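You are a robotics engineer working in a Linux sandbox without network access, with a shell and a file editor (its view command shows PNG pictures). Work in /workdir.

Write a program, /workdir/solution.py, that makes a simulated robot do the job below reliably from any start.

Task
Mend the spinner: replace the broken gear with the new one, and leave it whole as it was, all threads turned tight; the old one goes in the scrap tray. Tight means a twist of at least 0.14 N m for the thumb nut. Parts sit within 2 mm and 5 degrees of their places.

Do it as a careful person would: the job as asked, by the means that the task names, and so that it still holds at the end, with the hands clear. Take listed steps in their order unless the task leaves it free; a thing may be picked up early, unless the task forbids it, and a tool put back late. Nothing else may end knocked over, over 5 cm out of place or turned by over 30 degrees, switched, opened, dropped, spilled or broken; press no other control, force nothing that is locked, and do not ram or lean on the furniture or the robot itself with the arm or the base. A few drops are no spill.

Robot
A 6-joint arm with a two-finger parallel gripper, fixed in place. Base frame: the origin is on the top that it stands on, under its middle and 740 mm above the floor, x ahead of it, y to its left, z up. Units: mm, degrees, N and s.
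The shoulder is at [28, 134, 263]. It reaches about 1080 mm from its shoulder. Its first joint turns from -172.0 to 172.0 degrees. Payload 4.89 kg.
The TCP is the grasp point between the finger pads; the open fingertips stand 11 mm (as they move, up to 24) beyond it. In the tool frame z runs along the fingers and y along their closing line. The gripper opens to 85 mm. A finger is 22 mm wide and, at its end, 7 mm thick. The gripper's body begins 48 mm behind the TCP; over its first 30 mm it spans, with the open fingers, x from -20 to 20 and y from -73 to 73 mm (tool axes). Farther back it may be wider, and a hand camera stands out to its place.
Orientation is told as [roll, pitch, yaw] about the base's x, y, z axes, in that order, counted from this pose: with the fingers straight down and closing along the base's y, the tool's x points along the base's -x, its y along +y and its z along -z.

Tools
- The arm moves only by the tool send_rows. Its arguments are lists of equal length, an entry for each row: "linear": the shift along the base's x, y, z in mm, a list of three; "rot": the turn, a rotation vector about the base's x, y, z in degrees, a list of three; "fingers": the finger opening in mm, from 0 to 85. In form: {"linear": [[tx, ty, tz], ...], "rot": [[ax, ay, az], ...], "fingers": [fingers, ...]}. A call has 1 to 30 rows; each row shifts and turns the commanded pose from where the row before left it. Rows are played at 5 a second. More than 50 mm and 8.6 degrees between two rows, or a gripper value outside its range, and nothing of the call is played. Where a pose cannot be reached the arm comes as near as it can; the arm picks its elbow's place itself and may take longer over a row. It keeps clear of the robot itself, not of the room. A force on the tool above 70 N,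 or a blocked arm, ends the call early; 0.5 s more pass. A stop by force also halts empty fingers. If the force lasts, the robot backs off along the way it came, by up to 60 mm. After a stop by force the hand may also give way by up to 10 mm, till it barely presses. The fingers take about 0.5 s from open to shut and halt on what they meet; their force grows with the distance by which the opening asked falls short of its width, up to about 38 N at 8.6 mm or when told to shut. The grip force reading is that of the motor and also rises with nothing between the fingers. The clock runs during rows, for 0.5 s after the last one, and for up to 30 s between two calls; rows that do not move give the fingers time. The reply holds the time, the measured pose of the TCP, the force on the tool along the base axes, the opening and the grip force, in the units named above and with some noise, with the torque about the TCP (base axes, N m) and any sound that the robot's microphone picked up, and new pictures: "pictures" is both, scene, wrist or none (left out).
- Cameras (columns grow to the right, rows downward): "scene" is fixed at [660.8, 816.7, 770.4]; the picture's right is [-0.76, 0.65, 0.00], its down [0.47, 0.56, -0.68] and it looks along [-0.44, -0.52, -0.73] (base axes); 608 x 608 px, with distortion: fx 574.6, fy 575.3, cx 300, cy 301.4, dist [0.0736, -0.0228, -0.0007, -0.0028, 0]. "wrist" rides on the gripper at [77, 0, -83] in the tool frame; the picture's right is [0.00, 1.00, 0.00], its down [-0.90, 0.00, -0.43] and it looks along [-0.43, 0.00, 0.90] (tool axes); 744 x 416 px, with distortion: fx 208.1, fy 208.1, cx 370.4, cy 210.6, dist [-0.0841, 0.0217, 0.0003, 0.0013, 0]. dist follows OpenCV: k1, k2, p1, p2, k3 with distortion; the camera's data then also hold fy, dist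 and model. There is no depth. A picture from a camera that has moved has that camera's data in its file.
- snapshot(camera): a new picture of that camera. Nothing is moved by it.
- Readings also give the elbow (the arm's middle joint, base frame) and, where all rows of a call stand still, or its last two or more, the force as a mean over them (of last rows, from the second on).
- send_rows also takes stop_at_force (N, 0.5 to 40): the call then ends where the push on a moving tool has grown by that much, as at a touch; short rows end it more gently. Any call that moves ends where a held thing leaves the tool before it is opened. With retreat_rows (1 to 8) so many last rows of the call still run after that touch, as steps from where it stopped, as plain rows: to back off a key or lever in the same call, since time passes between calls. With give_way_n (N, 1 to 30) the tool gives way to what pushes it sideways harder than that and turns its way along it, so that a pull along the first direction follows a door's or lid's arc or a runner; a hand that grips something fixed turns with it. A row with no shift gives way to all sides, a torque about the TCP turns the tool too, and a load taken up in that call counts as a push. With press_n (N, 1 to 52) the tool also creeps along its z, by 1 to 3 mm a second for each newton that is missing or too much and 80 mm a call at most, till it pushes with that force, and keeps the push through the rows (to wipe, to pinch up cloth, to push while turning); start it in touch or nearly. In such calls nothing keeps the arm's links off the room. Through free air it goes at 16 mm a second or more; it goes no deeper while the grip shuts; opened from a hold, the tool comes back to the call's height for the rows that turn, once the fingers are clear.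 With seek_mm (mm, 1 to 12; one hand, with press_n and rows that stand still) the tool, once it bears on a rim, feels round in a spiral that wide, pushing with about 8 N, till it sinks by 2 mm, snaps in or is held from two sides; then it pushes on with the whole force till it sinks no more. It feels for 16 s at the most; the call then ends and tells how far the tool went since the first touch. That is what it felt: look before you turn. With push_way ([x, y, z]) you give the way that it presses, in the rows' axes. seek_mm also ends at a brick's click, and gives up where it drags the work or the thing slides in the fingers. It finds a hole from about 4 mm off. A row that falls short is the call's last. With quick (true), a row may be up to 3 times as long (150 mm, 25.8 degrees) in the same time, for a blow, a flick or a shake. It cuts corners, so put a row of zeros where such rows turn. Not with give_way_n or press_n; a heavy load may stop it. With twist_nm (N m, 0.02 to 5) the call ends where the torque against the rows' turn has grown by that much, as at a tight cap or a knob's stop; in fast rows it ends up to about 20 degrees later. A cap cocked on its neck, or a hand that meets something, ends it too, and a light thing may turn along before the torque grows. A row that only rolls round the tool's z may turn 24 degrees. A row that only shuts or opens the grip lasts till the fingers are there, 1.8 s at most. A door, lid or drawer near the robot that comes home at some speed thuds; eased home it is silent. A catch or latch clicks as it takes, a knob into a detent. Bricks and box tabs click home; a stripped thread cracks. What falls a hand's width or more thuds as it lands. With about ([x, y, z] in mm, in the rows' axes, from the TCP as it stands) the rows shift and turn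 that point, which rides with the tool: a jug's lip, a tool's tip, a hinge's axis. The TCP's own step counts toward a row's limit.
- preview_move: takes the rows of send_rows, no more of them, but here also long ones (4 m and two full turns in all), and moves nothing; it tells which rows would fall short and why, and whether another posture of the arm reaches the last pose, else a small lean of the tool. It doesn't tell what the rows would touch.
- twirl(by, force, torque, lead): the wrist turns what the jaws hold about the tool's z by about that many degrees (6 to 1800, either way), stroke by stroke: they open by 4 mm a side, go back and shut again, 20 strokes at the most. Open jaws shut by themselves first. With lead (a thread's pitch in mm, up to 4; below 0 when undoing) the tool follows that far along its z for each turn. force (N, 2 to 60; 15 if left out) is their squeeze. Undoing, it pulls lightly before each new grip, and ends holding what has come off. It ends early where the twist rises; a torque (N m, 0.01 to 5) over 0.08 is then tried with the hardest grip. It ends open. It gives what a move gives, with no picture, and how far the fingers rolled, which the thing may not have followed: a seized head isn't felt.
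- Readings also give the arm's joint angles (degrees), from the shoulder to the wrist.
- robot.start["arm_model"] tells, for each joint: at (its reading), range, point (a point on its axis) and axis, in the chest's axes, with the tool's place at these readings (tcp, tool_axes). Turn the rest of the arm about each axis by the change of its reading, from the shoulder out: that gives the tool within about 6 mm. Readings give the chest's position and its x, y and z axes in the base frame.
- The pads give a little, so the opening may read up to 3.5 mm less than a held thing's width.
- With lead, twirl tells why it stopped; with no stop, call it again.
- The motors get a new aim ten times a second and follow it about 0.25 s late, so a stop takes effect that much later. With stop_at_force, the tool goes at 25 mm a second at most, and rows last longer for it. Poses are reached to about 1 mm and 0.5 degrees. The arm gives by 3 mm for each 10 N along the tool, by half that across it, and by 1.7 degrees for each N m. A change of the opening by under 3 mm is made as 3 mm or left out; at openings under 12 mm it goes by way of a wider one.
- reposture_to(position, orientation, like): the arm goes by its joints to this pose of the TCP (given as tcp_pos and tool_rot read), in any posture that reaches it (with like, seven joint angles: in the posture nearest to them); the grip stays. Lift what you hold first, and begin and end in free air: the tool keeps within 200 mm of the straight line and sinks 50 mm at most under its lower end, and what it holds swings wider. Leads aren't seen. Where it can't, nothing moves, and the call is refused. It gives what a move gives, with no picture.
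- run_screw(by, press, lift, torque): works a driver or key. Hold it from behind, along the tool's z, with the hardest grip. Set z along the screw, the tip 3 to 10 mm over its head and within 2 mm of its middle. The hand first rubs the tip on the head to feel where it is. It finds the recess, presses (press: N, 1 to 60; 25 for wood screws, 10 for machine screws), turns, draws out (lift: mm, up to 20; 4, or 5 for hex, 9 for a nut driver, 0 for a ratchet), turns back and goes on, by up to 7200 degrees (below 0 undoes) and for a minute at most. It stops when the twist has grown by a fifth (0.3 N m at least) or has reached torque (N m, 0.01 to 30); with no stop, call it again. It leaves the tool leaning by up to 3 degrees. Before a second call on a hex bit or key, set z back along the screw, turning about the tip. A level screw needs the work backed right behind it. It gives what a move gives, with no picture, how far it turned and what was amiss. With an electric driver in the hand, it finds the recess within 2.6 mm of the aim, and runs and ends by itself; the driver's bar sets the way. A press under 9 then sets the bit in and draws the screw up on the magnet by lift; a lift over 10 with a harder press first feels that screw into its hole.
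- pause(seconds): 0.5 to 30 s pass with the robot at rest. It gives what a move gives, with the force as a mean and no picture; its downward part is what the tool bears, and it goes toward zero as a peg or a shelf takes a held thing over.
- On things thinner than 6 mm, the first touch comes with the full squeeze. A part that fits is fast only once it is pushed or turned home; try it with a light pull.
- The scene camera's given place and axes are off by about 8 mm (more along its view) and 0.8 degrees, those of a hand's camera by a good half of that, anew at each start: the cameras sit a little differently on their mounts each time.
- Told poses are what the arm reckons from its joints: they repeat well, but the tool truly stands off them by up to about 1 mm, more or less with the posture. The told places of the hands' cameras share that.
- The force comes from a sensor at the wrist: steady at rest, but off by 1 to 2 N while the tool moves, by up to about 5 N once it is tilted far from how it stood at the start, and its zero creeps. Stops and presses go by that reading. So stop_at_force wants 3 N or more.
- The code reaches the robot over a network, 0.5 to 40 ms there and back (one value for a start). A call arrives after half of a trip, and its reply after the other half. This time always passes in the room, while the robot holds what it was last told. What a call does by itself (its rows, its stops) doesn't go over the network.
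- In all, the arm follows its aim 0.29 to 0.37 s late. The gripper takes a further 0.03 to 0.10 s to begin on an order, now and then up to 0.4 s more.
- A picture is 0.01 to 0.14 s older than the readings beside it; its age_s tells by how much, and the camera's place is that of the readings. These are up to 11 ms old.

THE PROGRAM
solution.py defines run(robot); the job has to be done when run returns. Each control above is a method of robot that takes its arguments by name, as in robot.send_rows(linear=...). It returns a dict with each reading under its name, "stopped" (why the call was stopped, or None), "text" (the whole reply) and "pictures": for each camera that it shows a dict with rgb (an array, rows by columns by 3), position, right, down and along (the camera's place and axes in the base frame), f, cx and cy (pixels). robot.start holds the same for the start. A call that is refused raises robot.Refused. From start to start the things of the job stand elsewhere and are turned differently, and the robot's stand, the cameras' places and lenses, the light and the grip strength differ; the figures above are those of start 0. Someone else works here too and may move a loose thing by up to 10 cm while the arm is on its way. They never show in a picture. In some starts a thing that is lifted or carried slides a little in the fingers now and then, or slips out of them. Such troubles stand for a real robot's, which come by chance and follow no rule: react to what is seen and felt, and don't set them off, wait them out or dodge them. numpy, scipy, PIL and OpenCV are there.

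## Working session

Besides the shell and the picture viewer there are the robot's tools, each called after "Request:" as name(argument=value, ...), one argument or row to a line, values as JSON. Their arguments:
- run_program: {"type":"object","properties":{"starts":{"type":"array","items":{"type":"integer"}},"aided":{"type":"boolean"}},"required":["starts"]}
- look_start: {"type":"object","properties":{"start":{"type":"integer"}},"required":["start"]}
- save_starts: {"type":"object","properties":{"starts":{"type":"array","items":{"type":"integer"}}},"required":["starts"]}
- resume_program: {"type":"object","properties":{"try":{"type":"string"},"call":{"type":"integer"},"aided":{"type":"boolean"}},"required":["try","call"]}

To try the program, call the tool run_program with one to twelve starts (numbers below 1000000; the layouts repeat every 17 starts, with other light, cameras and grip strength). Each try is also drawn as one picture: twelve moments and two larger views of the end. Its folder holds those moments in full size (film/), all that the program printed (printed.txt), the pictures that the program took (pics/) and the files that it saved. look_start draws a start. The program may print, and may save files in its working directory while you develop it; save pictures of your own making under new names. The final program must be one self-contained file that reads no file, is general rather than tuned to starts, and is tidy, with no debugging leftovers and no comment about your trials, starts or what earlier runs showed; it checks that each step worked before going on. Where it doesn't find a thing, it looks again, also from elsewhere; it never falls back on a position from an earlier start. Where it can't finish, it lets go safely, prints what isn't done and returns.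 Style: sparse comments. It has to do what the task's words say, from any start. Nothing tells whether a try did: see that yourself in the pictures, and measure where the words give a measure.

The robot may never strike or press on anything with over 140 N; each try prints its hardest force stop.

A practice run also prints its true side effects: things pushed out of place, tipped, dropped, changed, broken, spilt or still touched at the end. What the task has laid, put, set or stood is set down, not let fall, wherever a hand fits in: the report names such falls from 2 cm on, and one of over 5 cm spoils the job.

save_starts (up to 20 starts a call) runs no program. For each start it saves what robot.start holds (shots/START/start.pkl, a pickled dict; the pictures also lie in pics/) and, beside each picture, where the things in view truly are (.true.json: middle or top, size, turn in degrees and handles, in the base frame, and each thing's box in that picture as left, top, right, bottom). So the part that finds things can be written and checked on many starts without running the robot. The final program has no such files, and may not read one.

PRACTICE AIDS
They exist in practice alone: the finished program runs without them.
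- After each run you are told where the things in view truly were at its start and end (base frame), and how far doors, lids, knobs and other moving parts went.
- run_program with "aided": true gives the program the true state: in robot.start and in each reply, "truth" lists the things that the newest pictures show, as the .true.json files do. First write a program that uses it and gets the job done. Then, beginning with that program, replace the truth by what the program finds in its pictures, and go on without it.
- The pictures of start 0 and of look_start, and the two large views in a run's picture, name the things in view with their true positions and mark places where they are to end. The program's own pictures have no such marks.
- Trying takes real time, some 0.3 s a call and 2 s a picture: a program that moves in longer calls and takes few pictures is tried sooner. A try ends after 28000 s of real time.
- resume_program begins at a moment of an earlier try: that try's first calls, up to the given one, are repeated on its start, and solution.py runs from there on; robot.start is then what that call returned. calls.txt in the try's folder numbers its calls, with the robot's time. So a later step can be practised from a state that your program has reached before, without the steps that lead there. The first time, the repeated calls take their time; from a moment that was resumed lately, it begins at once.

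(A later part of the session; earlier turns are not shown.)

```bash
cd /workdir && wc -l src.py && sed -n 1,520p src.py
```

```text
1065 src.py
"""Mends the colour spinner: swaps its broken gear for the new one."""
from dataclasses import dataclass

import cv2
import numpy as np
from scipy.ndimage import distance_transform_edt, map_coordinates
from scipy.optimize import least_squares
from scipy.signal import fftconvolve
from scipy.spatial.transform import Rotation

# The spinner, in mm over the table.
AXLE_SPANS = np.array([0.0, 72.6, 127.2])
GEAR_SEAT, NUT_SEAT, THREAD_START, STUD_TOP, NUT_TOP = 14.0, 52.0, 58.0, 64.0, 66.0
TRAY_FLOOR, TRAY_RIM = 4.0, 30.0
TIGHT = 0.21

# The hand.
CAMERA_MOUNT = np.array([76.6, 0.0, -82.6])
FINGERTIP, PINCH, FINGER_HALF = 24.4, 13.0, 11.0
OPEN, SHUT = 40.0, 10.0
WRIST_RANGE = 160.0
TRAVEL, HIGH, CARRY = 130.0, 340.0, 82.0
DOWN = np.diag([-1.0, 1.0, -1.0])


class Trouble(Exception):
    """A step did not work."""


class Lost(Trouble):
    """The part has left the fingers."""


@dataclass
class Shape:
    height: float    # of the top, over the foot
    face: float      # of the wide face, over the foot
    middle: float    # of its outline, over the foot
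    radius: float
    bore: float      # radius
    width: float     # between the fingers
    tips: float      # of the gripping fingertips, over the foot
    marks: int = 0   # teeth or colour sectors on the face


NUT = Shape(height=14, face=14, middle=8, radius=13, bore=3.3, width=25.3, tips=2.2)
GEAR = Shape(height=38, face=16, middle=13, radius=39, bore=4.8, width=20.6, tips=20.5, marks=24)
WHEEL = Shape(height=38, face=22, middle=22, radius=36, bore=4.8, width=20.6, tips=25, marks=12)


@dataclass
class Part:
    name: str
    shape: Shape
    colour: str
    xy: np.ndarray
    foot: float = 0.0
    phase: float = 0.0
    astray: bool = False   # its height and tilt are unknown
    tilt: float = 0.0
    tilt_way: float = 0.0


def unit(degrees):
    a = np.radians(degrees)
    return np.stack([np.cos(a), np.sin(a)], -1)


def bearing(xy):
    return np.degrees(np.arctan2(xy[1], xy[0]))


def wrap(angle, period=360.0):
    return (angle + period / 2) % period - period / 2


def at(xy, z):
    xy = np.asarray(xy, float)
    return np.concatenate([xy, np.broadcast_to(z, xy.shape[:-1])[..., None]], -1)


def apart(a, b):
    return np.linalg.norm(a - b, axis=-1)


def attitude(yaw, lean=0.0):
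    return Rotation.from_euler('xyz', [0, lean, yaw], degrees=True)


# ---------------------------------------------------------------- pictures

class View:
    """A picture and the pose of the camera that took it."""

    def __init__(self, reply, camera, correction=np.zeros(6)):
        self.data = data = reply['pictures'][camera]
        self.rgb = np.float32(data['rgb']) / 255
        self.told_axes = Rotation.from_matrix(np.column_stack([data['right'], data['down'], data['along']]))
        self.told_place = np.array(data['position'], float)
        if camera == 'wrist':
            turn = Rotation.from_euler('xyz', reply['tool_rot'], degrees=True)
            self.told_place = reply['tcp_pos'] + turn.apply(DOWN @ CAMERA_MOUNT)
        self.correct(correction)

    def correct(self, correction):
        self.place = self.told_place + self.told_axes.apply(correction[:3])
        self.axes = (self.told_axes * Rotation.from_rotvec(correction[3:], degrees=True)).as_matrix()

    def pixels(self, points):
        data = self.data
        q = (points - self.place) @ self.axes
        depth = np.maximum(q[..., 2], 1e-3)
        x, y = q[..., 0] / depth, q[..., 1] / depth
        k1, k2, p1, p2, k3 = data['dist']
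        r2 = np.minimum(x * x + y * y, (1.2 * np.hypot(data['cx'], data['cy']) / data['f']) ** 2)
        gain = 1 + r2 * (k1 + r2 * (k2 + r2 * k3))
        x, y = np.clip(x, -9, 9), np.clip(y, -9, 9)
        return np.stack([data['cx'] + data['f'] * (x * gain + 2 * p1 * x * y + p2 * (r2 + 2 * x * x)),
                         data['cy'] + data['fy'] * (y * gain + 2 * p2 * x * y + p1 * (r2 + 2 * y * y))], -1)

    def colours(self, points):
        uv = np.float32(self.pixels(points))
        return cv2.remap(self.rgb, uv[..., 0], uv[..., 1], cv2.INTER_LINEAR)

    def plan(self, centre, z, half, step):
        """The picture laid on the level z, and the place of each of its cells."""
        line = np.arange(-half, half + step / 2, step)
        xy = np.stack(np.meshgrid(line, line), -1) + centre
        return self.colours(at(xy, z)), xy

    def carry(self, xy, z, to_z):
        """Where the line of sight through a point meets another level."""
        return self.place[:2] + (xy - self.place[:2]) * (self.place[2] - to_z) / (self.place[2] - z)


def hsv(image):
    return np.moveaxis(cv2.cvtColor(image, cv2.COLOR_RGB2HSV), -1, 0)


def tinted(image, colour):
    low, high, least = {'blue': (198, 234, 0.38), 'orange': (11, 29, 0.62),
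                        'red': (345, 371, 0.5), 'brass': (28, 66, 0.45)}[colour]
    hue, saturation, value = hsv(image)
    return np.float32(((hue - low) % 360 < high - low) & (saturation > least) & (value > 0.1))


def chroma(image):
    return image / (image.sum(-1, keepdims=True) + 1e-3)


def ring_mean(image, step, inner, outer, turns=0):
    line = np.arange(-int(outer / step), int(outer / step) + 1) * step
    z = line[None] + 1j * line[:, None]
    ring = (abs(z) >= inner) & (abs(z) <= outer)
    kernel = ring / ring.sum()
    return fftconvolve(image, kernel * np.exp(1j * turns * np.angle(z)) if turns else kernel, 'same')


def best(score, xy, allowed=True):
    score = np.where(allowed, score, -np.inf)
    cell = np.unravel_index(np.argmax(score), score.shape)
    return xy[cell], score[cell]


def rainbow(image, step):
    """High at the middle of a disc round which the hue runs twice."""
    hue, saturation, value = hsv(image)
    even = np.interp(hue, [0, 24, 52, 130, 215, 275, 360], np.arange(7) * np.pi / 3)
    return abs(ring_mean(np.exp(1j * even) * (saturation > 0.38) * (value > 0.1), step, 14, 33, turns=2))


def find_spinner(view, centre, half):
    """The three axles, roughly, or None."""
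    step = 2.5
    image, xy = view.plan(centre, 28, half, step)
    blue = tinted(image, 'blue')
    crank = ring_mean(blue, step, 15, 48) - ring_mean(blue, step, 66, 80)
    cells = np.argwhere(crank > max(0.3, 0.6 * crank.max()))
    if not len(cells):
        return None
    ways = unit(np.arange(0, 360, 2.0))

    def along(score, span):
        spots = cells[:, None] + ways[None, :, ::-1] * span / step
        return map_coordinates(score, np.moveaxis(spots, -1, 0), order=1)

    # The leaflet's drawings have an orange gear in the middle; the real one is white.
    drawn = along(ring_mean(tinted(image, 'orange'), step, 0, 22), AXLE_SPANS[1])
    score = crank[tuple(cells.T)][:, None] * along(rainbow(image, step), AXLE_SPANS[2]) * (1 - 2 * drawn)
    cell, way = np.unravel_index(np.argmax(score), score.shape)
    dbg('spinner', score.max(), xy[tuple(cells[cell])], bearing(ways[way]))  #D
    if score.max() < 0.1:
        return None
    return xy[tuple(cells[cell])] + np.outer(AXLE_SPANS, ways[way])


def find_hole(view, near, z, radius, reach, stud=False):
    """The middle of a hole in a level face, or None. A hole with a stud in it is told from brass by colour."""
    def shade(image):
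        return image[..., 0] - image[..., 2] if stud else image[..., :2].mean(-1)

    step = 0.4
    image, xy = view.plan(near, z, reach + 13, step)
    if stud:
        brass = tinted(image, 'brass')
        score = ring_mean(brass, step, 5, 12) - 0.5 * ring_mean(brass, step, 0, 2.5)
    else:
        light = np.log(shade(image) + 0.03)
        score = (ring_mean(light, step, radius + 1, radius + 4) - ring_mean(light, step, 0, radius - 1)
                 - 2 * abs(ring_mean(light, step, radius + 1, radius + 4, turns=1)))
    centre, _ = best(score, xy, apart(xy, near) <= reach)
    for _ in range(3):
        image, xy = view.plan(centre, z, radius + 4, 0.2)
        level, r = shade(image), apart(xy, centre)
        face = np.median(level[(r > radius + 1.5) & (r < radius + 4)])
        depth = face - np.percentile(level[r < radius - 1], 30)
        if face < 0.05 or depth < 0.25 * face:
            return None
        weight = np.clip(2.5 * (face - level) / depth - 0.75, 0, 1) * (r < radius + 2)
        centre = np.tensordot(weight, xy) / weight.sum()
    size = np.sqrt(weight.sum() * 0.04 / np.pi)
    filled = weight[r < radius - 1].mean()
    dbg('hole', centre, 'off', centre - near, 'size', size, 'fill', filled, 'contrast', depth / face, 'face', face)  #D
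    return centre if abs(size - radius) < 0.9 and filled > 0.7 and apart(centre, near) < reach + 1 else None


def marks(view, shape, xy, foot):
    """How the teeth or sectors of a part are turned, and how clearly they show at this place."""
    angles = np.arange(360.0)

    def ring(radii):
        return view.colours(at(xy + np.multiply.outer(radii, unit(angles)), foot + shape.face))

    if shape is WHEEL:
        band = ring(np.arange(22, 33.0)).mean(0)
        signal = apart(np.roll(band, 1, 0), np.roll(band, -1, 0))
    else:
        signal = -apart(ring(np.arange(34.5, 38)), np.median(ring(np.arange(26, 31.0)), (0, 1))).mean(0)
    wave = np.mean(signal * np.exp(1j * shape.marks * np.radians(angles)))
    return np.degrees(np.angle(wave)) / shape.marks, abs(wave)


def height_on_axle(view, shape, axle):
    """The height of the foot of a gear on its axle, from a slanting view."""
    feet = np.arange(GEAR_SEAT - 4, NUT_SEAT, 0.5)
    strength = [marks(view, shape, axle, foot)[1] for foot in feet]
    dbg('on axle', feet[np.argmax(strength)], max(strength))  #D
    return feet[np.argmax(strength)]


def find_tray(view, centre, half):
    """The tray's rim as a turned rectangle (middle, sides, angle), or None."""
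    step = 2.0
    image, xy = view.plan(centre, TRAY_RIM, half, step)
    red = cv2.morphologyEx(np.uint8(tinted(image, 'red')), cv2.MORPH_OPEN, np.ones((3, 3)))
    outlines, _ = cv2.findContours(red, cv2.RETR_EXTERNAL, cv2.CHAIN_APPROX_NONE)
    if not outlines:
        return None
    outline = max(outlines, key=cv2.contourArea)[:, 0]
    middle, sides, angle = cv2.minAreaRect(np.float32(xy[outline[:, 1], outline[:, 0]]))
    dbg('tray', np.array(middle), np.array(sides), angle)  #D
    return (np.array(middle), np.array(sides), angle) if min(sides) > 70 else None


def inside(tray, xy):
    """How far points lie inside the tray's rim."""
    middle, sides, angle = tray
    return np.min(sides / 2 - abs((xy - middle) @ unit([angle, angle + 90]).T), -1)


def calibrate(views, axles):
    """Fits the hand camera's mount and the axles to the nuts' holes. Gives both and the misfit in pixels."""
    guess = np.r_[np.zeros(6), axles.ravel()]
    for reach in (20, 6, 3):
        seen = []
        for view in views:
            for index, axle in enumerate(guess[6:].reshape(3, 2)):
                hole = find_hole(view, axle, NUT_TOP, NUT.bore - 0.2, reach, stud=True)
                if hole is not None:
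                    seen.append((view, index, view.pixels(at(hole, NUT_TOP))))
        if len(seen) < 2 * len(views):
            return None, None, np.inf

        def misfit(x):
            for view in views:
                view.correct(x[:6])
            tops = at(x[6:].reshape(3, 2), NUT_TOP)
            spans = np.linalg.norm(np.diff(tops, axis=0), axis=1) - np.diff(AXLE_SPANS)
            return np.concatenate([view.pixels(tops[index]) - uv for view, index, uv in seen]
                                  + [x[:3] / 30, x[3:6] / 3, spans / 2])

        guess = least_squares(misfit, guess, loss='cauchy', f_scale=reach / 8).x
        error = np.percentile(abs(misfit(guess)), 80)
    dbg('calibration', guess, len(seen), 'err', error, 'max', abs(misfit(guess)).max())  #D
    return guess[:6], guess[6:].reshape(3, 2), error


# ---------------------------------------------------------------- the arm

class Arm:
    """Sends rows, and keeps track of the commanded pose that they start from."""

    def __init__(self, robot):
        self.robot, self.now = robot, robot.start
        self.aim, self.aim_turn = self.position, self.turn
        self.opening = 85.0

    @property
    def position(self):
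        return np.array(self.now['tcp_pos'], float)

    @property
    def turn(self):
        return Rotation.from_euler('xyz', self.now['tool_rot'], degrees=True)

    @property
    def wrist(self):
        return self.now['joint angles'][-1]

    @property
    def yaw(self):
        """The tool's yaw, counted on through whole turns."""
        rough = self.now['joint angles'][0] - self.wrist
        return rough + wrap(self.now['tool_rot'][2] - rough)

    @property
    def lean(self):
        pitch = self.now['tool_rot'][1]
        return pitch if abs(pitch) > 5 else 0.0

    @property
    def force(self):
        return np.array(self.now.get('mean force', self.now['force']), float)

    @property
    def twist(self):
        return self.now['wrist_torque'][2]

    @property
    def width(self):
        return self.now['gripper_width']

    def play(self, shifts=(), turns=None, still=2, **options):
        """Plays rows, then stands still. Tells why the call was stopped, if it was."""
        shifts = np.reshape(shifts, (-1, 3))
        turns = np.zeros_like(shifts) if turns is None else turns
        rest = np.zeros((still, 3))
        self.now = self.robot.send_rows(linear=np.vstack([shifts, rest]).tolist(),
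                                        rot=np.vstack([turns, rest]).tolist(),
                                        fingers=[self.opening] * (len(shifts) + still), **options)
        if self.now['stopped'] or 'press_n' in options:
            self.aim, self.aim_turn = self.position, self.turn
        else:
            self.aim = self.aim + shifts.sum(0)
            for turn in turns:
                self.aim_turn = Rotation.from_rotvec(turn, degrees=True) * self.aim_turn
        if 'left the tool' in (self.now['stopped'] or '') and self.opening == SHUT:
            raise Lost('a part slipped out')
        return self.now['stopped']

    def path(self, position, yaw, lean, shares):
        _, lean_now, yaw_now = self.aim_turn.as_euler('xyz', degrees=True)
        yaw_now = self.yaw + wrap(yaw_now - self.yaw)
        poses = [self.aim_turn] + [attitude(yaw_now + s * (yaw - yaw_now), lean_now + s * (lean - lean_now))
                                   for s in shares]
        turns = [(b * a.inv()).as_rotvec(degrees=True) for a, b in zip(poses, poses[1:])]
        return np.outer(np.diff(shares, prepend=0), position - self.aim), np.array(turns)

    def reaches(self, position, yaw, lean=0.0, sink=0.0):
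        shifts, turns = self.path(position, yaw, lean, np.array([0.25, 0.5, 0.75, 1]))
        reply = self.robot.preview_move(linear=shifts.tolist() + [[0, 0, -float(sink)]],
                                        rot=turns.tolist() + [[0, 0, 0]], fingers=[self.opening] * 5)
        return 'fall short' not in reply['text']

    def go(self, position, yaw=None, lean=None, pace=30.0, **options):
        """Moves through free air, easing in and out."""
        yaw = self.yaw if yaw is None else yaw
        lean = self.lean if lean is None else lean
        swing = np.hypot(yaw - self.yaw, lean - self.lean)
        count = int(np.ceil(1.5 * max(apart(position, self.aim) / pace, swing / 8, 0.1)))
        share = np.arange(1, count + 1) / count
        shifts, turns = self.path(position, yaw, lean, share ** 2 * (3 - 2 * share))
        for first in range(0, count, 28):
            rows = slice(first, first + 28)
            last = first + 28 >= count
            stopped = self.play(shifts[rows], turns[rows], 2 * last, **(options if last else {}))
            if stopped:
                raise Trouble('a move was stopped: ' + stopped)
        self.aim += 0.3 * (self.position - self.aim)
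        self.aim_turn = Rotation.from_rotvec(0.3 * (self.turn * self.aim_turn.inv()).as_rotvec()) * self.aim_turn

    def rise(self, z, **options):
        self.go(at(self.aim[:2], z), pace=20, **options)

    def centre(self, xy, point):
        """Brings a point that rides with the tool over xy, as closely as the arm can settle."""
        for _ in range(4):
            miss = xy - (self.position + self.turn.apply(point))[:2]
            if np.hypot(*miss) < 0.45:
                return
            self.play([at(0.8 * miss, 0)])

    def sink(self, z, force=5.0, slow=6.0, **options):
        """Feels down to z, slowly over the last stretch. True if something was met."""
        drop = self.aim[2] - z
        slow = min(slow, drop)
        quick, gentle = min(int(np.ceil((drop - slow) / 5)), 12), int(np.clip(slow, 1, 14))
        steps = [(drop - slow) / max(quick, 1)] * quick + [slow / gentle] * gentle
        stopped = self.play(np.outer(steps, [0, 0, -1]), stop_at_force=force, **options)
        return bool(stopped) or self.position[2] > z + 1.8

    def roll(self, angle, pace=23.0, still=1, **options):
        count = int(np.clip(np.ceil(abs(angle) / pace), 1, 28))
        return self.play(np.zeros((count, 3)), np.tile([0, 0, angle / count], (count, 1)), still, **options)

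    def fingers(self, opening, **options):
        self.opening = opening
        self.play(still=3, **options)

    def release(self):
        """Opens, first easing off any push so that the hand does not sink."""
        pressing = self.position[2] - self.aim[2]
        if pressing > 0.8:
            self.play([[0, 0, min(pressing, 5)]], still=1)
        self.fingers(OPEN)


# ---------------------------------------------------------------- the job

class Job:
    def __init__(self, robot):
        self.robot, self.arm = robot, Arm(robot)
        self.correction = np.zeros(6)
        self.heading = 0.0
        self.axles = self.table = self.front = self.tray = self.spot = None
        self.parts = []
        self.held = self.hold = self.hold_phase = None

    # ---- looking

    def wrist_view(self):
        if 'wrist' not in self.arm.now['pictures']:
            self.arm.play(still=1, pictures='wrist')
        return View(self.arm.now, 'wrist', self.correction)

    def scene_view(self):
        self.arm.rise(max(HIGH, self.arm.aim[2]), pictures='scene')
        return View(self.arm.now, 'scene')

    def travel(self, position, yaw=None, lean=0.0, **options):
        """Goes up, across and down."""
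        arm = self.arm
        clear, pace = (self.level(CARRY), 20) if self.held else (TRAVEL, 45)
        yaw = self.heading if yaw is None else yaw
        if arm.aim[2] < clear - 4:
            arm.rise(clear)
        if position[2] < clear - 4:
            arm.go(at(position[:2], clear), yaw, lean, pace)
        arm.go(position, yaw, lean, pace, **options)

    def look(self, xy, z=TRAVEL, ahead=20.0, turns=(0, 45, -45, 90, -90)):
        """A view from above, with xy a little ahead of the point under the camera."""
        for share in (0, 0.15, 0.3, 0.6, 1):
            for yaw in self.heading + np.array(turns):
                position = at(xy + share * (self.axles[1] - xy) + (CAMERA_MOUNT[0] - ahead) * unit(yaw), z)
                if self.arm.reaches(position, yaw):
                    self.travel(position, yaw, pictures='wrist')
                    return self.wrist_view()
        raise Trouble('a place cannot be looked at')

    def bare(self, image):
        return (apart(chroma(image), chroma(self.table)) < 0.04) & (image.sum(-1) > 0.35 * self.table.sum())

    def mask(self, image, part):
        if part.colour == 'white':
            _, saturation, value = hsv(image)
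            return np.float32((saturation < 0.35) & (value > 0.25) & ~self.bare(image))
        return tinted(image, part.colour)

    def likeness(self, view, part, near, z, reach):
        """How well each place on the level z fits the middle of a part."""
        step, radius = (1.0 if reach < 200 else 2.0), 0.93 * part.shape.radius
        image, xy = view.plan(near, z, reach + radius + 12, step)
        if part.shape is WHEEL:
            score = rainbow(image, step)
        else:
            mask = self.mask(image, part)
            score = ring_mean(mask, step, part.shape.bore, radius) - ring_mean(mask, step, radius, radius + 9)
        allowed = apart(xy, near) <= reach
        if part.shape is NUT:
            others = [(p.xy, p.foot + NUT.face) for p in self.parts if p.shape is NUT and p is not part]
            for other, height in others + [(self.axles[0], NUT_TOP)]:
                allowed &= apart(xy, view.carry(other, height, z)) > 16
        return np.where(allowed, score, -1), xy

    def search(self, view, part, near, reach):
        found, score = best(*self.likeness(view, part, near, part.shape.face, reach))
        dbg('search', part.name, found, score)  #D
        return found if score > 0.35 else None

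    def locate(self, part):
        """Finds a loose part: where it was last, then around there, then anywhere. Gives a view from above it."""
        def clues():
            yield part.xy
            yield self.search(self.look(part.xy, 230, 40), part, part.xy, 180)
            yield self.search(self.scene_view(), part, self.axles[1] + 150 * self.front, 450)
            for way in (180, 90, 270, 0):
                spot = self.axles[1] + 60 * self.front + 150 * unit(self.heading + way)
                yield self.search(self.look(spot, HIGH), part, spot, 300)

        for near in clues():
            for _ in range(3 if near is not None else 0):
                view = self.look(near)
                found = self.search(view, part, near, 130)
                if found is None:
                    break
                if apart(found, near) < 15:
                    part.xy = found
                    return view
                near = found
```

```bash
cd /workdir && sed -n 520,1100p src.py; cat devtail.py; cat build.py
```

```text
                near = found
        raise Trouble('the %s was not found' % part.name)

    def measure(self, part):
        """Finds out how high and how tilted a part lies."""
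        shape = part.shape
        above = self.locate(part)
        views = [above] + [self.look(part.xy, ahead=85, turns=turns) for turns in ((90, 45, 0), (-90, -45, 0))]
        fits = []
        for z in np.arange(0, 76, 2.0):
            maps = [self.likeness(view, part, above.carry(part.xy, shape.face, z), z, 12) for view in views]
            xy, score = best(sum(m[0] for m in maps), maps[0][1])
            fits.append((score, z, *xy))
        score, z, *xy = max(fits)
        part.xy, part.foot = np.array(xy), z - shape.middle
        part.astray, part.tilt = False, 0.0
        axle = min(self.axles[1:], key=lambda a: apart(a, part.xy))
        if apart(axle, part.xy) < 5:
            part.xy = axle
            part.foot = THREAD_START if shape is NUT else height_on_axle(views[1], shape, axle)
        elif shape is NUT:
            if find_hole(above, part.xy, part.foot + NUT.height, NUT.bore, 5) is None:
                image, cells = above.plan(part.xy, z, 18, 0.5)
                spread = np.cov(cells[self.mask(image, part) > 0].T)
                sizes, ways = np.linalg.eigh(spread)
                if sizes[1] > 1.5 * sizes[0]:
                    part.tilt, part.tilt_way = 90.0, bearing(ways[:, 0])
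        else:
            hub = shape.height - shape.middle
            hole = find_hole(above, part.xy, z + hub, shape.bore, 18)
            if hole is not None:
                part.tilt = np.degrees(np.arcsin(min(apart(hole, part.xy) / hub, 1)))
                part.tilt_way = bearing(hole - part.xy)
                part.xy, part.foot = hole, part.foot - hub * (1 - np.cos(np.radians(part.tilt)))
        dbg('measured', part.name, part.xy, 'foot', part.foot, 'tilt', part.tilt, part.tilt_way, 'score', score)  #D

    def bore(self, part, reach, near=None):
        near = at(part.xy, part.foot + part.shape.height) if near is None else near
        return find_hole(self.wrist_view(), near[:2], near[2], part.shape.bore, reach)

    def spot_spinner(self):
        arm = self.arm
        axles = find_spinner(View(arm.now, 'scene'), np.zeros(2), 950)
        arm.rise(max(HIGH, arm.aim[2]))
        home = bearing(arm.position)
        for swing in (0, 40, 80, 40, 0, -40, -80, -120):
            spot = at(560 * unit(home + swing), HIGH)
            if axles is None and arm.reaches(spot, home + swing):
                arm.go(spot, home + swing, 0, 45, pictures='both')
                axles = find_spinner(self.wrist_view(), spot[:2], 450)
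                if axles is None:
                    axles = find_spinner(View(arm.now, 'scene'), np.zeros(2), 950)
        if axles is None:
            raise Trouble('the spinner was not found')
        return axles

    def survey(self):
        """Finds the spinner and what lies round it, and calibrates the hand camera on its nuts."""
        scene = View(self.arm.now, 'scene')
        self.axles = self.spot_spinner()
        views = []
        for z, ahead in ((HIGH, 90), (190, 30)):
            outward = bearing(self.axles[1])
            self.heading = outward + wrap(bearing(self.axles[2] - self.axles[0]) - outward, 180)
            views.append(self.look(self.axles[1], z, ahead))
            self.axles = find_spinner(views[-1], self.axles[1], 260)
            if self.axles is None:
                raise Trouble('the spinner does not show from above')
        overview = views.pop(0)
        for higher in (0, 12):
            for axle, turn, back, z in ((1, 90, 70, 125), (2, 90, 0, 104), (2, 0, 0, 104), (1, 0, 0, 104),
                                        (1, -90, 0, 104), (1, -90, 60, 125)):
                yaw = self.heading + turn
                self.arm.go(at(self.axles[axle] + back * unit(yaw), z + higher), yaw, 0, pictures='wrist')
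                views.append(self.wrist_view())
            correction, axles, error = calibrate(views, self.axles)
            if error < 0.5:
                break
        else:
            raise Trouble('the nuts could not be measured')
        self.correction, self.axles = correction, axles
        overview.correct(correction)
        way = bearing(axles[2] - axles[0])
        self.heading += wrap(way - self.heading, 180)
        self.front = unit(way - 90)

        image, xy = overview.plan(axles[1], 0, 160, 2.0)
        beside = (abs(abs((xy - axles[1]) @ self.front) - 115) < 35) & (image.sum(-1) > 0.1)
        self.table = np.median(image[beside], 0)
        new = Part('new gear', GEAR, 'orange', axles[1] + 150 * self.front)
        self.tray = (axles[0], None, None)
        for view in (overview, scene):
            found = self.search(view, new, axles[0] + 250 * self.front - 80 * unit(way), 300)
            new.xy = new.xy if found is None else found
            self.tray = find_tray(view, axles[1], 500) or self.tray
        self.parts = [Part('wheel nut', NUT, 'brass', axles[2], NUT_SEAT),
                      Part('gear nut', NUT, 'brass', axles[1], NUT_SEAT),
                      Part('colour wheel', WHEEL, 'rainbow', axles[2], GEAR_SEAT),
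                      Part('broken gear', GEAR, 'white', axles[1], GEAR_SEAT), new]
        for part in self.parts[2:4]:
            part.phase = marks(views[1], part.shape, part.xy, part.foot)[0]

    def look_at_tray(self):
        def views():
            for z in (200, 200, HIGH):
                yield self.look(self.tray[0], z, 0), 260
            yield self.scene_view(), 700
            for z in (HIGH, 200, 200):
                yield self.look(self.tray[0], z, 0), 400

        for view, half in views():
            tray = find_tray(view, self.tray[0], half)
            if tray is not None:
                self.tray = tray
                if abs(tray[1].sum() - 250) < 14 and apart(view.place[:2], tray[0]) < 70:
                    return view
        raise Trouble('the tray was not found')

    def find_spot(self, radius, avoid=None):
        """Chooses a bare place on the table, in front of the spinner if there is room."""
        offsets = (70, 0, -70, -140, 140, -210) if radius < 20 else (-70, 0, 70, -140, 140, -210)
        wishes = [self.axles[1] + side * self.front + offset * unit(self.heading)
                  for side in (125, -125) for offset in offsets]
        for wish in wishes:
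            if any(apart(wish, p.xy) < p.shape.radius + 10 for p in self.parts if p is not self.held):
                continue
            image, xy = self.look(wish, 160).plan(wish, 0, 130, 2.0)
            room = 2.0 * distance_transform_edt(cv2.medianBlur(np.uint8(self.bare(image)), 5))
            if avoid is not None:
                room = np.minimum(room, apart(xy, avoid))
            spot, score = best(-apart(xy, wish), xy, room >= radius + (29 if radius < 20 else 15))
            dbg('spot', spot, score, room.max())  #D
            if score > -45 and self.arm.reaches(at(spot, TRAVEL), self.heading, 0, 100):
                self.spot = spot
                return
        raise Trouble('there is no room on the table')

    # ---- holding

    def grip_pose(self, part, yaw=0.0, lean=0.0):
        tilt = np.radians(abs(lean))
        z = part.foot + part.shape.tips + (FINGERTIP - PINCH) * np.cos(tilt) + FINGER_HALF * np.sin(tilt)
        return at(part.xy, z) + attitude(yaw, lean).apply([0, 0, PINCH])

    def finger_room(self, part, yaw):
        """How far the open fingers stay from what stands near a part, up to a margin that is enough."""
        things = [(self.axles[0], 57, 22), (self.axles[0], 33, NUT_TOP)] + [(a, 5, STUD_TOP) for a in self.axles]
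        for other in self.parts:
            if other is not part:
                things += [(other.xy, other.shape.radius, other.foot + other.shape.face),
                           (other.xy, 11, other.foot + other.shape.height)]
        corners = np.array([part.xy + x * unit(yaw) + y * unit(yaw + 90)
                            for x in (-FINGER_HALF, 0, FINGER_HALF) for y in (-34, -20, 20, 34)])
        return min([6] + [apart(corners, xy).min() - radius for xy, radius, top in things
                          if top > part.foot + part.shape.tips])

    def stance(self, part, blocked):
        """A yaw with room for the fingers, and the least lean with which the arm reaches a part."""
        yaws = self.heading + np.array([0, 30, -30, 60, -60, 90, -90])
        yaws = sorted(yaws, key=lambda yaw: -self.finger_room(part, yaw))
        if part.tilt > 15:
            turn = wrap(part.tilt_way + 180 - self.heading, 180 if part.shape is NUT else 360)
            yaws.insert(0, self.heading + np.clip(turn, -140, 140))
        for lean in (0, 14, -14, 22, -22, 30, -30, 38, -38):
            for yaw in yaws:
                pose = self.grip_pose(part, yaw, lean)
                if (all(abs(wrap(yaw - other, 180)) > 10 for other in blocked)
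                        and self.arm.reaches(at(pose[:2], TRAVEL), yaw, lean, TRAVEL - pose[2])):
                    return yaw, lean
        raise Trouble('the %s is out of reach' % part.name)

    def shut_on(self, part, **options):
        self.arm.fingers(SHUT, **options)
        return abs(self.arm.width - part.shape.width) < 2.5

    def note_hold(self, part):
        """Remembers where the middle of the held part's top is, in the hand."""
        arm = self.arm
        self.held = part
        self.hold = arm.turn.inv().apply(at(part.xy, part.foot + part.shape.height) - arm.position)
        self.hold_phase = part.phase - arm.yaw
        dbg('hold', part.name, self.hold)  #D

    def top(self):
        return self.arm.position + self.arm.turn.apply(self.hold)

    def foot(self):
        return self.top()[2] - self.held.shape.height

    def level(self, foot):
        """The TCP height that brings the held part's foot to this level."""
        return foot + self.arm.position[2] - self.foot()

    def still_held(self):
        if self.arm.width < SHUT + 2.5:
            raise Lost('the %s slipped out' % self.held.name)

    def check_hold(self):
        self.still_held()
        hole = self.bore(self.held, 3, self.top())
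        if hole is None or apart(hole, self.top()[:2]) > 1:
            raise Trouble('the %s slid in the fingers' % self.held.name)

    def on_axle(self, part):
        return not part.astray and apart(self.axles, part.xy).min() < 1

    def take(self, part, blocked):
        """One go at a part that stands on the table."""
        arm, shape = self.arm, part.shape
        view = self.locate(part)
        yaw, lean = self.stance(part, blocked)
        over = [0, 0, shape.height - shape.tips + 10]
        self.travel(self.grip_pose(part, yaw, lean) + over + [0, 0, 20], yaw, lean)
        if arm.sink(self.grip_pose(part, yaw, lean)[2] + over[2], slow=2, pictures='wrist'):
            return
        hole = self.bore(part, 5)
        if hole is None:
            return
        part.xy = hole
        if shape.marks:
            part.phase = marks(view, shape, hole, part.foot)[0]
        pose = self.grip_pose(part, yaw, lean)
        if apart(arm.position[:2], pose[:2]) > 0.8:
            arm.go(at(pose[:2], arm.aim[2]))
        if arm.sink(pose[2], slow=2, pictures='wrist'):
            blocked.append(yaw)
        elif self.bore(part, 2) is not None and self.shut_on(part, pictures='wrist'):
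            hole = self.bore(part, 2)
            if hole is not None:
                part.xy = self.spot = hole
                self.note_hold(part)

    def rescue(self, part, blocked):
        """One go at a part that lies tilted or on top of something."""
        arm = self.arm
        yaw, lean = self.stance(part, blocked)
        pose = self.grip_pose(part, yaw, lean)
        self.travel(at(pose[:2], max(TRAVEL, pose[2] + 35)), yaw, lean)
        if arm.sink(pose[2], 4, slow=14):
            blocked.append(yaw)
            if arm.position[2] - pose[2] > part.shape.height - part.shape.tips - 3:
                return
            arm.play([[0, 0, 1]])
        arm.fingers(SHUT)
        if arm.width > SHUT + 2.5:
            self.note_hold(part)
            arm.go(at(arm.aim[:2], self.level(CARRY)), pace=8)

    def pick(self, part):
        """Gets a part into the upright hand from wherever it is, by way of the table if it lies awkwardly."""
        arm, blocked = self.arm, []
        for _ in range(10):
            arm.opening = OPEN
            if part.astray:
                self.measure(part)
            if self.on_axle(part):
                return self.unscrew(part) if part.shape is NUT else self.lift_off(part)
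            awkward = part.foot > 2.5 or part.tilt > 8 or len(blocked) > 1
            if awkward:
                self.find_spot(part.shape.radius)
                self.rescue(part, blocked)
            else:
                part.foot = part.tilt = 0.0
                self.take(part, blocked)
            if self.held is None:
                arm.release()
                part.astray = True
            elif awkward or arm.lean:
                if arm.lean:
                    self.find_spot_holding()
                self.park()
                blocked = []
            else:
                return
        raise Trouble('the %s could not be taken' % part.name)

    def find_spot_holding(self):
        """Looks for a place while holding a part, then leans the hand as it was."""
        arm, lean = self.arm, self.arm.lean
        arm.rise(TRAVEL + 30)
        arm.go(at(self.axles[1] + 125 * self.front, TRAVEL + 30), self.heading, lean, 20)
        self.find_spot(self.held.shape.radius)
        arm.go(arm.aim, self.heading, lean)

    def carry_over(self, xy, foot, yaw=None, lean=None, **options):
        yaw = self.heading if yaw is None else yaw
        lean = self.arm.lean if lean is None else lean
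        top = at(xy, foot + self.held.shape.height)
        self.travel(top - attitude(yaw, lean).apply(self.hold), yaw, lean, **options)
        self.still_held()

    def set_down(self, floor):
        """Lowers the held part till it stands, and lets go if that is at the floor, allowing for a slide."""
        part = self.held
        touched = self.arm.sink(self.level(floor - 8), slow=13)
        self.still_held()
        dbg('set down', touched, self.foot())  #D
        if not touched or self.foot() > floor + max(part.shape.height - part.shape.tips, 12) + part.tilt / 8:
            return False
        part.astray = part.tilt > 15
        self.let_go(self.top()[:2], floor)
        return True

    def let_go(self, xy, foot):
        part = self.held
        self.arm.release()
        part.xy, part.foot, part.tilt, self.held = xy, foot, 0.0, None
        self.arm.rise(TRAVEL, pictures='wrist')

    def park(self):
        """Stands the held part on the table. A tilted one is leant till it settles upright."""
        for _ in range(3):
            self.carry_over(self.spot, 35, lean=min(self.held.tilt, 42) if self.held.tilt > 15 else None)
            if self.set_down(0):
                return
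            self.find_spot_holding()
        raise Trouble('the %s could not be set down' % self.held.name)

    def recover(self, trouble):
        """Gets the hand empty, open and clear."""
        arm = self.arm
        if self.held and not isinstance(trouble, Lost):
            try:
                return self.park()
            except Lost:
                pass
        if self.held:
            self.held.xy, self.held.foot, self.held.astray = self.top()[:2], 0.0, True
            self.held = None
        arm.release()
        arm.rise(max(TRAVEL, arm.aim[2]))

    # ---- nuts

    def regrip_nut(self, nut, wrist):
        """Grips a nut on its stud with the wrist joint turned to this angle. Gives the idle twist."""
        arm = self.arm
        if arm.opening != OPEN:
            arm.release()
        arm.roll(arm.wrist - wrist, still=0)
        arm.go(self.grip_pose(nut), arm.yaw + arm.wrist - wrist, 0)
        idle = arm.twist
        if not self.shut_on(nut):
            nut.astray = True
            raise Trouble('the %s is not between the fingers' % nut.name)
        return idle

    def unscrew(self, nut):
        arm = self.arm
        pose = self.grip_pose(nut)
        self.travel(pose + [0, 0, 28])
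        if arm.sink(pose[2], slow=2):
            raise Trouble('the %s is blocked' % nut.name)
        for _ in range(14):
            self.regrip_nut(nut, WRIST_RANGE)
            arm.play([[0, 0, 0.9]], still=0)
            arm.roll(2 * WRIST_RANGE)
            nut.foot = min(nut.foot + 2 * WRIST_RANGE / 360, THREAD_START)
            if nut.foot > THREAD_START - 1.5:
                self.note_hold(nut)
                if not arm.play([[0, 0, 1.5]] * 8, stop_at_force=6):
                    arm.rise(self.level(CARRY))
                    arm.roll(self.heading - arm.yaw)
                    return
                self.held = None
        raise Trouble('the %s does not come off' % nut.name)

    def start_nut(self, nut, axle):
        """Sets the held nut on the first thread of its stud."""
        arm = self.arm
        self.carry_over(axle, STUD_TOP + 14, pictures='wrist')
        for _ in range(3):
            self.check_hold()
            arm.centre(axle, self.hold)
            arm.sink(self.level(THREAD_START - 3), slow=11)
            if self.foot() > THREAD_START + 2:
                arm.play(press_n=8, seek_mm=4)
            self.still_held()
            dbg('nut at', self.foot(), self.top()[:2] - axle)  #D
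            if abs(self.foot() - THREAD_START) < 2 and apart(self.top()[:2], axle) < 3:
                nut.xy, nut.foot, self.held = axle, NUT_SEAT + 1, None
                return
            arm.rise(self.level(STUD_TOP + 10), pictures='wrist')
        raise Trouble('the %s does not find its stud' % nut.name)

    def tighten(self, nut):
        """Runs a started nut down and turns it tight. Gives how far it turned."""
        arm = self.arm
        turned = 0.0
        for _ in range(14):
            before = arm.yaw
            firm = arm.roll(arm.wrist - WRIST_RANGE, 23 if turned < 1700 else 12, press_n=4, twist_nm=0.1)
            turned += before - arm.yaw
            idle = self.regrip_nut(nut, np.clip(arm.wrist, -90, 90) if firm else -WRIST_RANGE)
            twists = []
            for _ in range(30 if firm else 0):
                arm.roll(-1.5, still=2)
                twists.append(arm.twist - idle)
                if twists[-1] > TIGHT + 0.08 or sum(twists[-3:]) > 3 * TIGHT:
                    dbg('tight', turned, np.array(twists))  #D
                    arm.release()
                    arm.rise(TRAVEL - 20)
                    return turned
        raise Trouble('the %s does not get tight' % nut.name)

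    # ---- gears

    def lift_off(self, part):
        """Draws a gear off its axle."""
        arm = self.arm
        part.phase = marks(self.look(part.xy, ahead=0), part.shape, part.xy, part.foot)[0]
        pose = self.grip_pose(part)
        self.travel(at(part.xy, max(pose[2] + 30, STUD_TOP + 36)))
        if arm.sink(pose[2], slow=2) or not self.shut_on(part):
            part.astray = True
            raise Trouble('the %s could not be gripped' % part.name)
        self.note_hold(part)
        arm.go(at(arm.aim[:2], self.level(CARRY)), pace=8)

    def slide_on(self, part, axle, clash):
        """Works the held gear down its axle and into mesh; at the height `clash` it would stand on teeth."""
        arm = self.arm
        arm.centre(axle, self.hold)
        idle = arm.force
        swings = iter([15, -8, 16, -23, -8, -7, 15, 8, 7, -15])
        if not arm.sink(self.level(NUT_SEAT - 6), 6, slow=10):
            arm.sink(self.level(GEAR_SEAT - 2.5), 8, slow=4)
        for _ in range(10):
            self.still_held()
            foot = self.foot()
            dbg('mount', foot, self.top()[:2] - axle, 'F', arm.force - idle)  #D
            if foot < GEAR_SEAT + 1.3:
                return
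            if foot > NUT_SEAT - 2:
                arm.play(press_n=8, seek_mm=4)
                continue
            seen = height_on_axle(self.wrist_view(), part.shape, axle)
            if seen < foot - 4:
                self.hold[2] -= foot - seen
                if seen < GEAR_SEAT + 2.5:
                    return
            if abs(self.foot() - clash) < 2.5:
                arm.play([[0, 0, 2.5]])
                arm.roll(next(swings), 5)
            else:
                arm.play([at(np.clip(0.15 * (arm.force - idle)[:2], -1, 1), 0)])
            arm.sink(self.level(GEAR_SEAT - 2.5), 8, slow=8)
        raise Trouble('the %s does not go down its axle' % part.name)

    # ---- the steps

    def remove(self, part):
        if self.on_axle(part):
            self.find_spot(part.shape.radius)
        elif not part.astray:
            return
        self.pick(part)
        self.park()

    def scrap(self, gear):
        view = self.look_at_tray()
        if gear.astray and self.in_tray(view, gear):
            return
        self.find_spot(gear.shape.radius)
        self.pick(gear)
        for _ in range(3):
            self.carry_over(self.tray[0], TRAY_RIM + 20, pictures='wrist')
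            if self.tray_below() and self.set_down(TRAY_FLOOR):
                gear.astray = True
                if self.in_tray(self.look_at_tray(), gear):
                    return
                break
            self.look_at_tray()
        raise Trouble('the %s is not in the tray' % gear.name)

    def tray_below(self):
        """Whether the part of the tray that shows beside the held gear is where it was."""
        image, xy = self.wrist_view().plan(self.tray[0], TRAY_RIM, 110, 2.0)
        behind = (self.tray[0] - xy) @ unit(self.arm.yaw)
        shown = (behind > 34) & (behind < 100)
        expected, red = shown & (inside(self.tray, xy) > 0), shown & (tinted(image, 'red') > 0)
        dbg('tray below', np.sum(expected & red) / np.sum(expected | red))  #D
        return np.sum(expected & red) > 0.65 * np.sum(expected | red)

    def in_tray(self, view, gear):
        found = self.search(view, gear, self.tray[0], 60)
        if found is None or inside(self.tray, found) < 32:
            return False
        gear.xy, gear.foot = found, TRAY_FLOOR
        return True

    def mount(self, part, axle, phase, clash):
        self.pick(part)
        yaw = self.heading + wrap(phase - self.hold_phase - self.heading, 360 / part.shape.marks)
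        self.carry_over(axle, CARRY, yaw, pictures='wrist')
        self.check_hold()
        self.slide_on(part, axle, clash)
        self.let_go(axle, GEAR_SEAT)
        if height_on_axle(self.wrist_view(), part.shape, axle) > GEAR_SEAT + 4:
            part.astray = True
            raise Trouble('the %s is not seated' % part.name)

    def fasten(self, nut, axle):
        self.pick(nut)
        self.start_nut(nut, axle)
        turned = self.tighten(nut)
        nut.foot = NUT_SEAT
        if turned < 360 * (THREAD_START - NUT_SEAT - 1.5):
            raise Trouble('the %s got tight too early' % nut.name)

    def steps(self):
        yield 'find the spinner', self.survey, ()
        wheel_nut, gear_nut, wheel, old, new = self.parts
        _, gear_axle, wheel_axle = self.axles
        gear_phase, wheel_phase = old.phase, wheel.phase
        yield 'take off the wheel nut', self.remove, (wheel_nut,)
        yield 'take off the gear nut', self.remove, (gear_nut,)
        yield 'take off the colour wheel', self.remove, (wheel,)
        yield 'put the broken gear in the tray', self.scrap, (old,)
        yield 'mount the new gear', self.mount, (new, gear_axle, gear_phase, 21.5)
        yield 'mount the colour wheel', self.mount, (wheel, wheel_axle, wheel_phase, 29.5)
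        yield 'tighten the gear nut', self.fasten, (gear_nut, gear_axle)
        yield 'tighten the wheel nut', self.fasten, (wheel_nut, wheel_axle)

    def persist(self, step, arguments):
        for tries_left in range(6, -1, -1):
            try:
                return step(*arguments)
            except Trouble as trouble:
                dbg('TROUBLE', trouble)  #D
                self.recover(trouble)
                if not tries_left:
                    raise


def run(robot):
    job = Job(robot)
    for name, step, arguments in job.steps():
        dbg('STEP', name)  #D
        try:
            job.persist(step, arguments)
        except Trouble as trouble:
            print('Not done: %s (%s), nor the steps after it.' % (name, trouble))
            return
    job.arm.rise(220)
    print('The spinner is mended.')


import pickle, traceback
_LOG = []; _TXT = []
def dbg(*a):
    _TXT.append('   # ' + ' '.join(np.array2string(x, precision=2, suppress_small=True) if isinstance(x, np.ndarray) else ('%.2f' % x if isinstance(x, (float, np.floating)) else str(x)) for x in a))
class _Rec:
    def __init__(s, r): s._r = r; s.start = r.start; s.Refused = r.Refused; s.n = 0
    def __getattr__(s, name):
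        def f(**kw):
            rep = getattr(s._r, name)(**kw); s.n += 1
            opt = {k: v for k, v in kw.items() if k not in ('linear', 'rot', 'fingers')}
            t = '%d %s' % (s.n, name[:7])
            if 'linear' in kw: t += ' n%d d%s r%s f%s' % (len(kw['linear']), np.round(np.sum(kw['linear'], 0), 1).tolist(), np.round(np.sum(kw['rot'], 0), 1).tolist(), kw['fingers'][-1])
            t += ' %s' % (opt or '')
            if 'tcp_pos' in rep: t += ' -> t%s p%s r%s F%s T%s w%s' % (rep['clock'], list(rep['tcp_pos']), list(rep['tool_rot']), list(rep.get('mean force', rep['force'])), rep['wrist_torque'][2], rep['gripper_width'])
            else: t += ' -> ' + rep['text'][:90]
            if rep['stopped']: t += ' STOP ' + rep['stopped'][:170]
            extra = [k for k in rep if k not in ('stopped', 'text', 'clock', 'tcp_pos', 'tool_rot', 'force', 'mean force', 'wrist_torque', 'gripper_width', 'gripper_force', 'joint angles', 'elbow', 'pictures', 'truth', 'chest position', 'chest axes', 'every row is in reach') and not k.startswith('joints allow')]
            if 'tcp_pos' in rep and extra: t += ' EXTRA ' + str({k: rep[k] for k in extra})[:200]
            _TXT.append(t.replace('np.float64', ''))
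            _LOG.append((s.n, name, kw, rep))
            return rep
        return f
_run = run
def run(robot):
    try: _run(_Rec(robot))
    except Exception:
        _TXT.append(traceback.format_exc()); print(traceback.format_exc()[-600:])
    open('trace.txt', 'w').write('\n'.join(_TXT) + '\n')
    pickle.dump(_LOG, open('log.pkl', 'wb'))
import sys
src=open('/workdir/src.py').read()
if 'final' in sys.argv:
    out=''.join(l for l in src.splitlines(True) if not l.rstrip().endswith('#D'))
else:
    out=src+open('/workdir/devtail.py').read()
compile(out,'solution.py','exec')
open('/workdir/solution.py','w').write(out)
print(len(out.splitlines()),'lines')
```

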